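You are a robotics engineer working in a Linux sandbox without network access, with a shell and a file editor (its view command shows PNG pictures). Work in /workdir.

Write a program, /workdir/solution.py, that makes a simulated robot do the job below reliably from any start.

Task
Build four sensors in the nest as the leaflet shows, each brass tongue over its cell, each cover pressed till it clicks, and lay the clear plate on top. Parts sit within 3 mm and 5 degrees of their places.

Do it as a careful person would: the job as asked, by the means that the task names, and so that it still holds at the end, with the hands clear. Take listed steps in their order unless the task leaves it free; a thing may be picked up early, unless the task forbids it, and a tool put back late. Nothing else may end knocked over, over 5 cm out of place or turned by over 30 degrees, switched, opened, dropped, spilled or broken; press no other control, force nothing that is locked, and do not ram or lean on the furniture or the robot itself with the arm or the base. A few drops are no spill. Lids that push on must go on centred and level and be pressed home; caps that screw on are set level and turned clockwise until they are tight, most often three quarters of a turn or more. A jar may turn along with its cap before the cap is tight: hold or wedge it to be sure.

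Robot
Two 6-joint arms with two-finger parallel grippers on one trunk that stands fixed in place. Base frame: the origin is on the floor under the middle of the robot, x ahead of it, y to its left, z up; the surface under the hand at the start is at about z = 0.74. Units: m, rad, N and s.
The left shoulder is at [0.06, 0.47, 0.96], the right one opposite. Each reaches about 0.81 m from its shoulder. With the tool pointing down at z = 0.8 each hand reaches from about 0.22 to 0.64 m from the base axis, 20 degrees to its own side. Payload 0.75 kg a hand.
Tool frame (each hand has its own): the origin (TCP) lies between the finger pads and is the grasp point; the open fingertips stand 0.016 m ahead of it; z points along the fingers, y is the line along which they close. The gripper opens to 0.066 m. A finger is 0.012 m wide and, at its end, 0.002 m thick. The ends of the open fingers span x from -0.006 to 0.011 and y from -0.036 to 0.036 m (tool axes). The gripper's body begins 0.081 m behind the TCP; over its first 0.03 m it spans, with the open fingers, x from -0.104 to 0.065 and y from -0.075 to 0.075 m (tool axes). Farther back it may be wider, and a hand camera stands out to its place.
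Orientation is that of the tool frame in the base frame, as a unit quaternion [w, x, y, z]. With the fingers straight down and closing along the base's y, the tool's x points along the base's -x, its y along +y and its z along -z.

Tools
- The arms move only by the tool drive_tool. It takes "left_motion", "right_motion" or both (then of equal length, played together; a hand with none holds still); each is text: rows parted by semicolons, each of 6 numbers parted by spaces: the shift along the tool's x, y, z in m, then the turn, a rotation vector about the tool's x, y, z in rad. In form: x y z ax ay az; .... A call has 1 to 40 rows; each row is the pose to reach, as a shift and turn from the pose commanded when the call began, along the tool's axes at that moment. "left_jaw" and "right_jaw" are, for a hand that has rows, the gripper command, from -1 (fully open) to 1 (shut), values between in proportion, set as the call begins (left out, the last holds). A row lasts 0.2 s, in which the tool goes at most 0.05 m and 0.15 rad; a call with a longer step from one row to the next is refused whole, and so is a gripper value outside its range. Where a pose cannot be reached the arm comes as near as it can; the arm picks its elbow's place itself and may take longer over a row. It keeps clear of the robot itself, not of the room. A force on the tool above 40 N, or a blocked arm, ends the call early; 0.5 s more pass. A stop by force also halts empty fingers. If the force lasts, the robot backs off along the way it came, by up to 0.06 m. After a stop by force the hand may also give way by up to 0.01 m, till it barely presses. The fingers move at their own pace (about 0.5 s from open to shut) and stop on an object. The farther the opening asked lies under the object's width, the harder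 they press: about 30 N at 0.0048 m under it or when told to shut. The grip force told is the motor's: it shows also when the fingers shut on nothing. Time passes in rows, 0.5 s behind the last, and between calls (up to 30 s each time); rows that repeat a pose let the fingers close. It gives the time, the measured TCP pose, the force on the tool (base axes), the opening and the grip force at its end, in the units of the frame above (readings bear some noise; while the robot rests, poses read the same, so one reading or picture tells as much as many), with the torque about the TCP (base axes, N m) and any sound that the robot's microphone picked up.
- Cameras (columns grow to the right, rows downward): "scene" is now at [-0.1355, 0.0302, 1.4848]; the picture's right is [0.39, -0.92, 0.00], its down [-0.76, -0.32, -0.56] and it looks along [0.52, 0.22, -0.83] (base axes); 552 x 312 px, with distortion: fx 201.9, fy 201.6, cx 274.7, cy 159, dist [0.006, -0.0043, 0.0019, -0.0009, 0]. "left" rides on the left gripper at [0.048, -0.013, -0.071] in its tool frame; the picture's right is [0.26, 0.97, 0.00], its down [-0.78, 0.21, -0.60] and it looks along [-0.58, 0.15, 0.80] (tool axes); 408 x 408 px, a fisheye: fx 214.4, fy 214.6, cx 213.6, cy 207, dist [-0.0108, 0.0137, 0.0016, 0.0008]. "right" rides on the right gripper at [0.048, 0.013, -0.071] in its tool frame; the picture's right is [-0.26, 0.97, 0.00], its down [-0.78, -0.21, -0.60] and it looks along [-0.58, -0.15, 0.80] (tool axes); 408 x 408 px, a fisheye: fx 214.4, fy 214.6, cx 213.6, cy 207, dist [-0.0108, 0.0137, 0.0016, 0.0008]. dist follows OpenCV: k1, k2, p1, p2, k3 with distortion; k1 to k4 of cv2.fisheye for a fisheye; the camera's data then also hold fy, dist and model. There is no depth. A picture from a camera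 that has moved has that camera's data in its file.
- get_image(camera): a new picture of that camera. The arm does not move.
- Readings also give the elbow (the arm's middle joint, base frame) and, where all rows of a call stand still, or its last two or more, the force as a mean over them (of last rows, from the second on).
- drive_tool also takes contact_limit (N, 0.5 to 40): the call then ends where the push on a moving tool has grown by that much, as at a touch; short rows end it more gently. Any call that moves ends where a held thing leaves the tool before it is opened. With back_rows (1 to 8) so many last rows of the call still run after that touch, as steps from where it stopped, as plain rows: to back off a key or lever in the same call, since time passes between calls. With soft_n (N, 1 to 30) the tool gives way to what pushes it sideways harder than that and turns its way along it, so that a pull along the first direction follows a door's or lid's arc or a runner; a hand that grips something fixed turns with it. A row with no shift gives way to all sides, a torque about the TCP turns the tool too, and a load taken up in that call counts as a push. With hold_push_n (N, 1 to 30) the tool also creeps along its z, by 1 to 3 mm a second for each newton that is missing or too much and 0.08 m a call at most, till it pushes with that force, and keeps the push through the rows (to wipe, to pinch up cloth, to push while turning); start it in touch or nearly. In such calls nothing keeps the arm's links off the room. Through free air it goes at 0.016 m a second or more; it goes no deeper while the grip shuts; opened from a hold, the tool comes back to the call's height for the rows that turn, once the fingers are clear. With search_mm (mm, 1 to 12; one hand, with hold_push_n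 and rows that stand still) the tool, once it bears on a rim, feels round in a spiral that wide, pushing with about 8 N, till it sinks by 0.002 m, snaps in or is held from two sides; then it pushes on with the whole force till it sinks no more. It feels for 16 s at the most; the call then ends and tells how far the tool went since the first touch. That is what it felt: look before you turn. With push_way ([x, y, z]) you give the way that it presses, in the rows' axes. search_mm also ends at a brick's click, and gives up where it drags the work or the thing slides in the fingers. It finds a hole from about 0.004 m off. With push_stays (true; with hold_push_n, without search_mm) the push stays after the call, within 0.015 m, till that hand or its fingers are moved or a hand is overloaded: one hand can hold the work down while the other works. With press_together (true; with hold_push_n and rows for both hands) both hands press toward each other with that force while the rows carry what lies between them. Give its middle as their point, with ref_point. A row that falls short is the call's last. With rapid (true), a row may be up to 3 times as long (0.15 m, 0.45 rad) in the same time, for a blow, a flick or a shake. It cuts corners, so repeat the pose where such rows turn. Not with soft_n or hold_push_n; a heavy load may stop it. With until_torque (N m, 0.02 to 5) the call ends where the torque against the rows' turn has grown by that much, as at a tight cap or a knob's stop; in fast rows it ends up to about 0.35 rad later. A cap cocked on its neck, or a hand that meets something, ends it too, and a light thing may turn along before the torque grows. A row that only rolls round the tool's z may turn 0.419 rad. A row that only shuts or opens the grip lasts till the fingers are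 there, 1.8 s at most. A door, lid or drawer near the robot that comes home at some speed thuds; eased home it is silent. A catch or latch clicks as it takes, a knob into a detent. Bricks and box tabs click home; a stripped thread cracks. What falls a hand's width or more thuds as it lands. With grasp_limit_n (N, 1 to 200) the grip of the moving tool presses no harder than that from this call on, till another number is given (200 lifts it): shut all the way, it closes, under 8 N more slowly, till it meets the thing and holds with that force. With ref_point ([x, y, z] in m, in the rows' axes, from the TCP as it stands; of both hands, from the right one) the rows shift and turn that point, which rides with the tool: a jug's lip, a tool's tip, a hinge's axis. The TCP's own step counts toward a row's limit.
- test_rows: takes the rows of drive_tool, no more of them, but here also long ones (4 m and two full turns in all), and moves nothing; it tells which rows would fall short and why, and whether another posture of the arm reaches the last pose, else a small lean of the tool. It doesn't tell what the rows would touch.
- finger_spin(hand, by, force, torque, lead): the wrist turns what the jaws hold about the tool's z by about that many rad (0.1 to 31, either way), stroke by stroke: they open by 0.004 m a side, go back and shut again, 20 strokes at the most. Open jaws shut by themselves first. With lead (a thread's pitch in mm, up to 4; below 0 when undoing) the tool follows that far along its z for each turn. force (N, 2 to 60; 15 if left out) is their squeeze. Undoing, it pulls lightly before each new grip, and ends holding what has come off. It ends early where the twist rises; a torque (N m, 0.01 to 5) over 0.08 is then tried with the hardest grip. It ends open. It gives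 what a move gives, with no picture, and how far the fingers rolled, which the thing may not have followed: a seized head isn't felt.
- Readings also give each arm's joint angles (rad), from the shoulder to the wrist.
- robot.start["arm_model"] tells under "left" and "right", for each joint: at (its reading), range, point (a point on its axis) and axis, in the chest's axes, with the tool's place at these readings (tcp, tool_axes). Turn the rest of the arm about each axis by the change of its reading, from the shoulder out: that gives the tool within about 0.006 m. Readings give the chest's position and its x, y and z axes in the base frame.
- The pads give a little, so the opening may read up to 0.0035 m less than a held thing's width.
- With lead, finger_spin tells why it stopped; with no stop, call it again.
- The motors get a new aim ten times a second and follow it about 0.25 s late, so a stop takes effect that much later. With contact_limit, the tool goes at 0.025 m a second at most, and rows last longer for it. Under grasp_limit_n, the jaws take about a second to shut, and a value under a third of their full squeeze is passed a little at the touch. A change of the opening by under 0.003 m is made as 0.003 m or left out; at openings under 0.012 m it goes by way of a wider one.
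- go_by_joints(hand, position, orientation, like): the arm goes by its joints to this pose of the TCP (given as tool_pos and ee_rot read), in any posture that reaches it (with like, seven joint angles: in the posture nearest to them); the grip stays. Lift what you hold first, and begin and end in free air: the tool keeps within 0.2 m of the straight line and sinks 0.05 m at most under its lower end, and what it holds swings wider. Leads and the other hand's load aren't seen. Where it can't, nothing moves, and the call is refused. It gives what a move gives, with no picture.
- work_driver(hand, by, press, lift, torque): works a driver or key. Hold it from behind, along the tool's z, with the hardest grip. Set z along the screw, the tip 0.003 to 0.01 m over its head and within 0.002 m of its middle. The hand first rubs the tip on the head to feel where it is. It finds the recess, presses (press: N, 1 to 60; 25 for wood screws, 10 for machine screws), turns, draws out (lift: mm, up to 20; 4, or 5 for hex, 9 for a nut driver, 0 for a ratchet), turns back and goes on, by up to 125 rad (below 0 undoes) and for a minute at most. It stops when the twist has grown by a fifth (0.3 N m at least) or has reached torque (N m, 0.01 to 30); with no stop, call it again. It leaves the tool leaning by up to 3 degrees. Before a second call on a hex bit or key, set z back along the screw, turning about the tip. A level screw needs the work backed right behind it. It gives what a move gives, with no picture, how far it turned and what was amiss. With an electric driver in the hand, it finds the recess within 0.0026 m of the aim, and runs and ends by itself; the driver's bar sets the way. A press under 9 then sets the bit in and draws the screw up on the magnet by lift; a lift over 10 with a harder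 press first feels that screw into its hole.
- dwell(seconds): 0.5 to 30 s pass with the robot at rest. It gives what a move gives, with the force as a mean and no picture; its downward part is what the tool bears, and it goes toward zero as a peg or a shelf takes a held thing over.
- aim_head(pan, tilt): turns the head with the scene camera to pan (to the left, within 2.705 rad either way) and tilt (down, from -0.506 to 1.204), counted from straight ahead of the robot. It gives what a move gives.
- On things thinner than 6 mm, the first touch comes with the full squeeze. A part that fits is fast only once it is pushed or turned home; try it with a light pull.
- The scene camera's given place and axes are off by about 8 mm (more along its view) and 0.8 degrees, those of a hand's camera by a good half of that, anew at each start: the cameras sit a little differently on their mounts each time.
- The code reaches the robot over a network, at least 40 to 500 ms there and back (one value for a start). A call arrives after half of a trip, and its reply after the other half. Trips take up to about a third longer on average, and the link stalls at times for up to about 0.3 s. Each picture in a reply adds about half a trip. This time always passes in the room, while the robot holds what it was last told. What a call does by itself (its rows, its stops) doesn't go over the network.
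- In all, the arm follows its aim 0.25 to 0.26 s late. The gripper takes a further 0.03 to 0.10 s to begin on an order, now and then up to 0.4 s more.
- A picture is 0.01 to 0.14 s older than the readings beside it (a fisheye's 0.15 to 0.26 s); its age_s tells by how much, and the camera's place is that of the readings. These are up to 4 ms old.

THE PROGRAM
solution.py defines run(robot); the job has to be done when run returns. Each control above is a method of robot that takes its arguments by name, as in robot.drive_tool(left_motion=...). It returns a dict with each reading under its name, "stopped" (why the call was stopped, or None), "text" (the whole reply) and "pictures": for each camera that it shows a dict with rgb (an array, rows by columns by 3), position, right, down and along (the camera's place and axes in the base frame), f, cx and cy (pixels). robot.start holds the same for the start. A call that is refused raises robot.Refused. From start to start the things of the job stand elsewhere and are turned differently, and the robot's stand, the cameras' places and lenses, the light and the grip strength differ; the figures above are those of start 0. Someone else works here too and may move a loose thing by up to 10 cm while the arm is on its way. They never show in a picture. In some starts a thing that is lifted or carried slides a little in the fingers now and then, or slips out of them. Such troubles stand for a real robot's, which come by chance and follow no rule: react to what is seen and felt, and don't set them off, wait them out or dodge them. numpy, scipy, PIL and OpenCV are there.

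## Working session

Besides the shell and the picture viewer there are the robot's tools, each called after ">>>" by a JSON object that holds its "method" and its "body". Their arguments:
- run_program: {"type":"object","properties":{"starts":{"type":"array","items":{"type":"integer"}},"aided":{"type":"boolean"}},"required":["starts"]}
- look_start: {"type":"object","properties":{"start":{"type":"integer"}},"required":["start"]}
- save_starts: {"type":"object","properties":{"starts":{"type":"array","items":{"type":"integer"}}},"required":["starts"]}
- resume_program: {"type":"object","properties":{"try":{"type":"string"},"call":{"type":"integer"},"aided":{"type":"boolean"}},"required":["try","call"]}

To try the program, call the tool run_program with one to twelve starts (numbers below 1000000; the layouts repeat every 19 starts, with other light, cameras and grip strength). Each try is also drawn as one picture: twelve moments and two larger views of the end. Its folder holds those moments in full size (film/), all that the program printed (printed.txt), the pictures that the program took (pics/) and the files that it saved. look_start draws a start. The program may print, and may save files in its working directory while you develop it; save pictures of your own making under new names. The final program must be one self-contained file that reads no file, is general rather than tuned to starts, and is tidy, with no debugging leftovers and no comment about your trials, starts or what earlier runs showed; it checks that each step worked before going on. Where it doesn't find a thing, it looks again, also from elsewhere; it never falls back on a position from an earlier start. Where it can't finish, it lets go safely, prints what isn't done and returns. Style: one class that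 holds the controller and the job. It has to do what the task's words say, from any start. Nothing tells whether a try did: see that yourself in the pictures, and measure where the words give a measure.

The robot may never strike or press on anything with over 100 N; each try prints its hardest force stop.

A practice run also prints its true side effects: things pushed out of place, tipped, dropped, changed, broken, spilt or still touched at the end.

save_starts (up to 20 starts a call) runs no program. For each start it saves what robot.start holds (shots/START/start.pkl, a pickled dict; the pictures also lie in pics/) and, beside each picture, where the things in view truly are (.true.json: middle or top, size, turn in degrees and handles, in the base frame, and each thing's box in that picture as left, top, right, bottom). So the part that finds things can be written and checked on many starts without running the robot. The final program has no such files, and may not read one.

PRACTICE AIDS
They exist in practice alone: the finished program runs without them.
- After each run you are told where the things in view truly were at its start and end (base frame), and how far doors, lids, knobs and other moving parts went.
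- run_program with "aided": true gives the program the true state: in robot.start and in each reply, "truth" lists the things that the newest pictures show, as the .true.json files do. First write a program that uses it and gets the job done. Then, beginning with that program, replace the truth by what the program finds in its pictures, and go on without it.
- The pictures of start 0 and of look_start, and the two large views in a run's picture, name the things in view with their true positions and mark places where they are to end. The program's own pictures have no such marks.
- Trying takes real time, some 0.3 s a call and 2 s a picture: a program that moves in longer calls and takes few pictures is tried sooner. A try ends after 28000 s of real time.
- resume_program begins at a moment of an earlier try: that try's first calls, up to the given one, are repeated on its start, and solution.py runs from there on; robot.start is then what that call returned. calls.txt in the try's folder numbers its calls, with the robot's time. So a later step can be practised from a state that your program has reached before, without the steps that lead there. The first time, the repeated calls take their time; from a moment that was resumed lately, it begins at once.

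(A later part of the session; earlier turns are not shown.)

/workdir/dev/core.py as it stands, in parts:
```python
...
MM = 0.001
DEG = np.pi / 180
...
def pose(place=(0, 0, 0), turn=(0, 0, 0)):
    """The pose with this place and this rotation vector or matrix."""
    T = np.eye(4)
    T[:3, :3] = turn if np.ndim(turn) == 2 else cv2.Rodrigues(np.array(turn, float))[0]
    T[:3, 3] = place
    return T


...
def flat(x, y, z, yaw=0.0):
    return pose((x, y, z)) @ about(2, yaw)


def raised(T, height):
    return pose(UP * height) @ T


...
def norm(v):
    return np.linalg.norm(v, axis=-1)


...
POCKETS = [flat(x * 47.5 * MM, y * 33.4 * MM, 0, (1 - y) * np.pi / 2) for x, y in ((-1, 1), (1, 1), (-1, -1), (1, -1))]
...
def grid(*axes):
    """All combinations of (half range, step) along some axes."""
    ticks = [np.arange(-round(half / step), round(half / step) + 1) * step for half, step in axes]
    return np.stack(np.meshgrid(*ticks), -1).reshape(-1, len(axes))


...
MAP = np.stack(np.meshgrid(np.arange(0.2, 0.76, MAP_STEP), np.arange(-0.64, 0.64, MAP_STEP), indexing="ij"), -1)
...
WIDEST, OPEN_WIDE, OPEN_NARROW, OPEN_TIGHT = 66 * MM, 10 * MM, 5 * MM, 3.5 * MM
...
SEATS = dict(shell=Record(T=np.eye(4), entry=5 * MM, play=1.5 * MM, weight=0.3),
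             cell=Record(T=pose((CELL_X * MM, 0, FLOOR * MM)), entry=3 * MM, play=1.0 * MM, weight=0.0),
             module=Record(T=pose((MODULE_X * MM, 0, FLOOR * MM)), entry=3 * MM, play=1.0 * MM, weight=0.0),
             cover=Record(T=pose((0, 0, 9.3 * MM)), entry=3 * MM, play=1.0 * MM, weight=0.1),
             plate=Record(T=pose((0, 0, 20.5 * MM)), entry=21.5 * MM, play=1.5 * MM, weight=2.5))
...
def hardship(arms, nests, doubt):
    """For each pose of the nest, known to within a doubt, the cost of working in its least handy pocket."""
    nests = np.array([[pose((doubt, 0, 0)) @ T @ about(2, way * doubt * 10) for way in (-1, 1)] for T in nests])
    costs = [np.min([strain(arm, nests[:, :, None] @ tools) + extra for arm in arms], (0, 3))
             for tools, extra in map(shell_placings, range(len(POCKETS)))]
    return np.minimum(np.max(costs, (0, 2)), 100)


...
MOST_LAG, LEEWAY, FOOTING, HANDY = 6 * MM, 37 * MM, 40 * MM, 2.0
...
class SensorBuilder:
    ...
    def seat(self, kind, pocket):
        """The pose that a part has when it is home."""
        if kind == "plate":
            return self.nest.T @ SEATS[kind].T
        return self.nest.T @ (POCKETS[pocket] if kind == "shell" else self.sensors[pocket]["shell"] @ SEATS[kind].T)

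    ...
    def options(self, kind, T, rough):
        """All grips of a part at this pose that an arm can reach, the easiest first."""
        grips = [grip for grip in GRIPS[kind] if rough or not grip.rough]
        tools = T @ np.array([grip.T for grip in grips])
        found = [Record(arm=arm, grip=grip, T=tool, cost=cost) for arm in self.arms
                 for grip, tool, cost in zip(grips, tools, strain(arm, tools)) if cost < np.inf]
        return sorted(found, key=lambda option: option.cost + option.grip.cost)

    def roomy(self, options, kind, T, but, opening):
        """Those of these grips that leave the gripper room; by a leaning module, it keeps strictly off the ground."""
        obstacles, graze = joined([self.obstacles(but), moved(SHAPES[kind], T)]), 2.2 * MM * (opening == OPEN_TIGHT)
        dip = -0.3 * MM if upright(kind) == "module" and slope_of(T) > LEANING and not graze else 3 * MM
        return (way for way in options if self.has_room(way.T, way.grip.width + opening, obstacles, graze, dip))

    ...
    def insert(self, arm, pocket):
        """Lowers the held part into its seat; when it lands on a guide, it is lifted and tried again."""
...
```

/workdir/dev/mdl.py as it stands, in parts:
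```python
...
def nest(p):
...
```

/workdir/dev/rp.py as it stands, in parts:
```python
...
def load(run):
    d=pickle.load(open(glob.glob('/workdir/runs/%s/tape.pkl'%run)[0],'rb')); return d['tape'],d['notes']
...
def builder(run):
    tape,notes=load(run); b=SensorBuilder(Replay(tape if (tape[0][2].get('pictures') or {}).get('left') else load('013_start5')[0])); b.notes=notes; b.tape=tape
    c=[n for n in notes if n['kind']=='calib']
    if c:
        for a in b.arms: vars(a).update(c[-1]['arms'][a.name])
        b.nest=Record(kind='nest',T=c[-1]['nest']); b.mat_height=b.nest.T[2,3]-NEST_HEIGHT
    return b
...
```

```bash
cd /workdir && grep -h "held plate" runs/04[34]*/log.txt runs/03[45]*/log.txt | awk '{print}' | cut -c1-140 | awk 'NR%4==1' | head -50
```

```text
 720 held plate 0.56 278 [-0.1 -0.0 -0.5  0.6 -2.4 -5.6] gap 28.9 tip [-2.0  0.0 17.4]
 742 held plate 0.44 289 [-0.2 -0.1 -0.5  1.3  0.4  2.5] gap 28.8 tip [ 3.7  1.0 17.6]
 786 held plate 0.53 260 [-0.0  0.0  0.1  0.8  0.4 -0.3] gap 28.9 tip [ 4.7  0.1 17.9]
 856 held plate 0.56 289 [-0.0 -0.0 -0.1 -1.7 -0.5 -0.3] gap 29.0 tip [ 4.0  0.0 16.6]
 633 held plate 0.53 281 [-0.1 -0.1  0.0 -6.0  0.4  0.2] gap 28.8 tip [-4.1  1.2 18.5]
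 852 held plate 0.54 281 [-0.0 -0.0  0.0  0.2  0.2  0.5] gap 28.6 tip [-3.6 -0.0 20.5]
 812 held plate 0.54 272 [ 0.0  0.0  0.0 -0.9 -0.8 -1.4] gap 29.0 tip [ 4.4  0.1 17.4]
 733 held plate 0.56 265 [ 0.0 -0.0  0.2 -0.3  1.5  4.2] gap 28.8 tip [-3.6  1.0 17.3]
 915 held plate 0.53 255 [ 0.0 -0.0  0.0 -0.2 -0.4  0.1] gap 29.0 tip [ 4.5 -0.0 18.1]
 645 held plate 0.55 252 [-0.0 -0.0 -0.1  0.1  1.4 -0.5] gap 28.8 tip [-4.4  1.2 20.3]
 794 held plate 0.52 287 [ -0.4  -0.4  -0.4 -17.1  -4.3  -6.4] gap 28.9 tip [ 2.9  0.1 16.1]
 817 held plate 0.55 287 [-0.0  0.0 -0.1  1.6  0.0  0.1] gap 28.9 tip [ 3.0 -0.1 16.3]
 662 held plate 0.53 268 [ 0.4 -0.0 -0.3  2.4 -1.5 -5.2] gap 29.2 tip [ 3.5 -2.1 16.4]
 711 held plate 0.53 292 [-0.0  0.0  0.0 -0.1 -0.2  0.3] gap 28.7 tip [-1.7  1.6 18.6]
 704 held plate 0.54 292 [ 0.0 -0.1  0.1 -2.3  0.7 -0.6] gap 29.0 tip [-4.0 -0.3 19.3]
 760 held plate 0.59 274 [ -0.0   0.0  -4.5  -1.2  -1.0 -55.5] gap 28.4 tip [-1.7  0.3 20.0]
 785 held plate 0.59 269 [ 0.0  0.0 -0.1  0.2 -0.1 -0.9] gap 28.4 tip [-1.7  0.3 20.1]
 812 held plate 0.58 269 [ 0.0 -0.0 -0.0  0.0 -0.3 -0.7] gap 28.4 tip [-1.7  0.3 20.1]
 675 held plate 0.53 265 [ 0.0  0.1 -0.1  2.6 -1.1 -0.9] gap 28.9 tip [-4.2  1.0 18.0]
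 790 held plate 0.53 273 [  0.5  -0.3   0.6 -10.1   2.0  -4.5] gap 28.7 tip [-2.3  0.5 19.1]
 651 held plate 0.55 266 [ -0.1  -0.2   0.2  -4.7   2.0 -45.1] gap 28.5 tip [-1.5  0.3 23.0]
 802 held plate 0.56 283 [ 0.0  0.0 -0.1 -0.4 -1.0 -0.7] gap 28.8 tip [-2.1 -0.1 17.8]
 835 held plate 0.55 283 [ 0.0  0.0 -0.0  0.4 -0.7 -0.0] gap 28.8 tip [-2.1 -0.1 17.7]
 880 held plate 0.58 258 [ 0.0  0.1  0.1  1.6 -0.6  0.4] gap 28.9 tip [ 4.4 -0.0 17.9]
 653 held plate 0.62 268 [-0.3 -0.2 -1.0 -6.4 -0.5  3.8] gap 28.7 tip [ 3.9  1.0 20.0]
 885 held plate 0.55 239 [-0.0  0.1  0.0  2.9  0.0  0.3] gap 28.9 tip [-4.5 -0.0 18.3]
 702 held plate 0.59 254 [ 0.0 -0.0  0.0 -1.6 -0.0  0.4] gap 29.0 tip [ 4.5 -0.1 17.4]
 702 held plate 0.49 273 [ 0.1 -0.1 -0.0 -2.4 -1.7  2.3] gap 29.0 tip [ 4.2 -2.4 16.7]
 613 held plate 0.59 265 [ 0.1  0.0 -0.6  2.5  1.8  0.9] gap 28.9 tip [-4.5 -1.2 17.8]
 640 held plate 0.55 265 [ 0.0 -0.0 -0.0 -1.0 -0.8 -0.0] gap 28.9 tip [-4.5 -1.2 17.6]
 739 held plate 0.55 245 [ 0.0 -0.0 -0.1 -0.9 -0.3  1.0] gap 28.9 tip [ 4.1  0.0 17.4]
 771 held plate 0.57 261 [-0.0  0.0  0.1  0.2  1.1 -0.1] gap 28.7 tip [-3.6  1.0 17.6]
 759 held plate 0.54 304 [ 0.0 -0.1 -0.2 -1.3 -2.1  0.9] gap 28.9 tip [ 4.5  0.0 20.4]
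 997 held plate 0.55 266 [ 0.0 -0.0  0.0 -0.3 -0.3 -0.0] gap 28.8 tip [ 3.2 -0.9 18.2]
```

```bash
cd /workdir && cat > tmp/slip.py <<'E'
import sys; sys.path.insert(0,'/workdir/dev')
from rp import *
for run,a,c,kind in (('044_start134',886,892,'plate'),('035_start111',167,173,'shell'),('026_start66',164,170,'shell')):
    tape=pickle.load(open('runs/%s/tape.pkl'%run,'rb')); tape=tape['tape'] if isinstance(tape,dict) else (tape[0] if isinstance(tape,tuple) else tape)
    for k in range(a,c):
        n,kw,r=tape[k]
        t=[(x['centre'],x['tilt']) for x in r.get('truth') or [] if kind in x['name'] and norm(np.array(x['centre'][:2])-r['left_tool_pos'][:2])<.08]
        print(run,k,n,len(kw.get('left_motion','').split(';')),np.round(np.array(r['left_tool_pos'])*1e3,1),'gap %.1f F %.1f'%(r['left_finger_gap']*1e3,r['left_gripper_force']),r.get('heard'),(r.get('stopped') or '')[:30],t)
E
python3 tmp/slip.py
```

```text
044_start134 886 drive_tool 2 [580.9 325.1 787.8] gap 40.0 F 0.1 None  [([0.581, 0.327, 0.776], 0)]
044_start134 887 drive_tool 2 [579.8 324.5 789.5] gap 40.0 F 0.0 None  [([0.581, 0.327, 0.776], 0)]
044_start134 888 drive_tool 3 [581.4 323.8 788.5] gap 40.0 F 0.1 None  [([0.581, 0.327, 0.776], 0)]
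044_start134 889 drive_tool 4 [581.5 323.8 788. ] gap 29.0 F 29.9 None  [([0.582, 0.326, 0.776], 0)]
044_start134 890 drive_tool 5 [583.2 324.9 813. ] gap 0.0 F 23.4 None stopped in row 5 (left hand):  [([0.588, 0.328, 0.776], 0)]
044_start134 891 drive_tool 8 [588.6 326.9 889.5] gap 0.0 F 23.6 None  [([0.588, 0.328, 0.776], 0)]
035_start111 167 drive_tool 5 [326.3 362.9 771.4] gap 44.0 F 0.0 None  [([0.321, 0.333, 0.763], 0)]
035_start111 168 drive_tool 6 [327.  362.5 766.1] gap 44.0 F 0.1 None  [([0.321, 0.333, 0.763], 0)]
035_start111 169 drive_tool 4 [325.3 362.6 761.9] gap 44.0 F 0.1 None  [([0.321, 0.333, 0.763], 0)]
035_start111 170 drive_tool 4 [326.1 362.4 762.2] gap 32.9 F 28.1 None  [([0.321, 0.333, 0.763], 1)]
035_start111 171 drive_tool 5 [327.3 362.  781.2] gap 0.0 F 21.9 None stopped in row 5 (left hand):  [([0.321, 0.336, 0.763], 0)]
035_start111 172 drive_tool 7 [332.1 362.6 844.2] gap 0.0 F 22.5 None  [([0.321, 0.336, 0.763], 0)]
026_start66 164 drive_tool 5 [313.3 234.4 773. ] gap 44.0 F 0.1 None  [([0.335, 0.264, 0.763], 0)]
026_start66 165 drive_tool 3 [313.5 233.7 770.8] gap 44.0 F 0.1 None  [([0.335, 0.264, 0.763], 0)]
026_start66 166 drive_tool 4 [313.7 233.5 770.5] gap 32.8 F 33.1 None  [([0.335, 0.264, 0.763], 0)]
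026_start66 167 drive_tool 5 [314.  233.9 788.3] gap 32.8 F 33.0 None  [([0.335, 0.264, 0.781], 0)]
026_start66 168 drive_tool 4 [314.7 235.5 843. ] gap 0.0 F 25.9 None stopped in row 4 (left hand):  [([0.335, 0.24, 0.763], 0)]
026_start66 169 drive_tool 8 [317.1 234.7 907.8] gap 0.0 F 25.8 None  [([0.335, 0.24, 0.763], 0)]
```

```bash
cd /workdir && cat > tmp/tgen.py <<'E'
import sys,os; sys.path.insert(0,'/workdir/dev')
os.environ['OMP_NUM_THREADS']='1'
from rp import *
b=builder('044_start136'); b.loose=[]; b.mat=np.ones(MAP.shape[:2],bool); b.posts=np.zeros(MAP.shape[:2],bool); b.far_edge=9; b.mat_height=.751; b.nest=Record(T=None)
for a in b.arms: a.offset=np.zeros(6)
rng=np.random.default_rng(int(sys.argv[1])); bad=0; n=40; pulled=0
for _ in range(n):
    x,y,yaw=rng.uniform(.39,.52),rng.uniform(-.13,.09),rng.uniform(0,180)
    T=flat(x,y,.765,yaw*DEG); now=hardship(b.arms,[T],2*MM)[0]
    if now>=HANDY:
        shifts=grid((0.04,4*MM),(0.06,6*MM),(0,1))-(0.04,0,0); goals=[pose(s)@T for s in shifts]
        costs=hardship(b.arms,goals,8*MM)+5*norm(shifts)+20*(norm(shifts)>LEEWAY)
        if costs.min()<=now: T=goals[costs.argmin()]; pulled+=1
    b.nest.T=T; lack=[]
    for kind in ('shell','cell','module','cover'):
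        for p in range(4):
            b.sensors=[{'shell':P} if kind!='shell' or k!=p else {} for k,P in enumerate(POCKETS)]
            S=raised(b.seat(kind,p),min(SEATS[kind].entry*.6,3*MM))
            if next(b.roomy(b.options(kind,S,False),kind,S,None,OPEN_NARROW),None) is None: lack.append((kind,p))
    moved_by=norm(T[:2,3]-(x,y))*1e3
    if lack or moved_by>40: bad+=1; print('%.0f %.0f %.0f'%(x*1e3,y*1e3,yaw),'pull %.0f'%moved_by,lack,flush=True)
print(bad,'of',n,'pulled',pulled)
E
(timeout 550 python3 tmp/tgen.py 1 > tmp/g1.txt 2>&1 & timeout 550 python3 tmp/tgen.py 2 > tmp/g2.txt 2>&1; wait); cat tmp/g1.txt tmp/g2.txt
```

```text
0 of 40 pulled 7
0 of 40 pulled 2
```

```bash
cd /workdir && cmp solution.py runs/046_start5019/solution.py && cmp solution.py runs/045_start5000/solution.py && echo "same file as in all 20 tries" && python3 -c "import solution; print(solution.run)" && grep -n -i -E "open\(|truth|pickle|imwrite|print\(|trial|TODO" solution.py; rm -rf __pycache__
```

```text
same file as in all 20 tries
<function run at 0x7fc21fd08ae0>
1886:            self.reopen(pocket)
1918:            self.reopen(pocket)
1921:    def reopen(self, pocket):
2073:                print(f"Setback: {mishap}.")
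2092:            print(f"Stopping: {reason}.")
2096:        print("Not done: " + ", ".join(left) + "." if left else "Four sensors are built and the plate lies on top.")
```

View /workdir/runs/046_start5018/film.png

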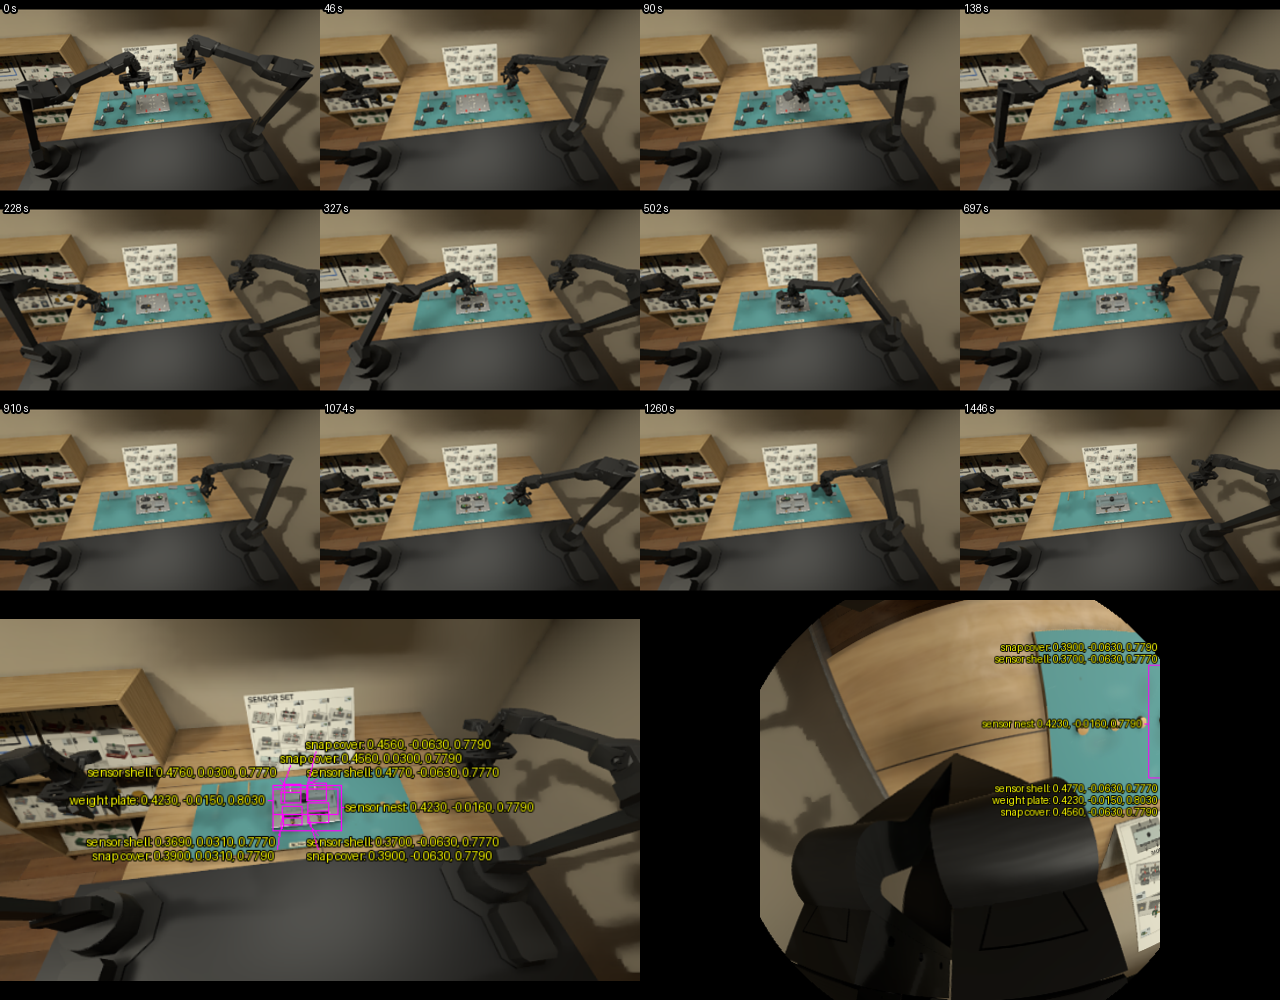

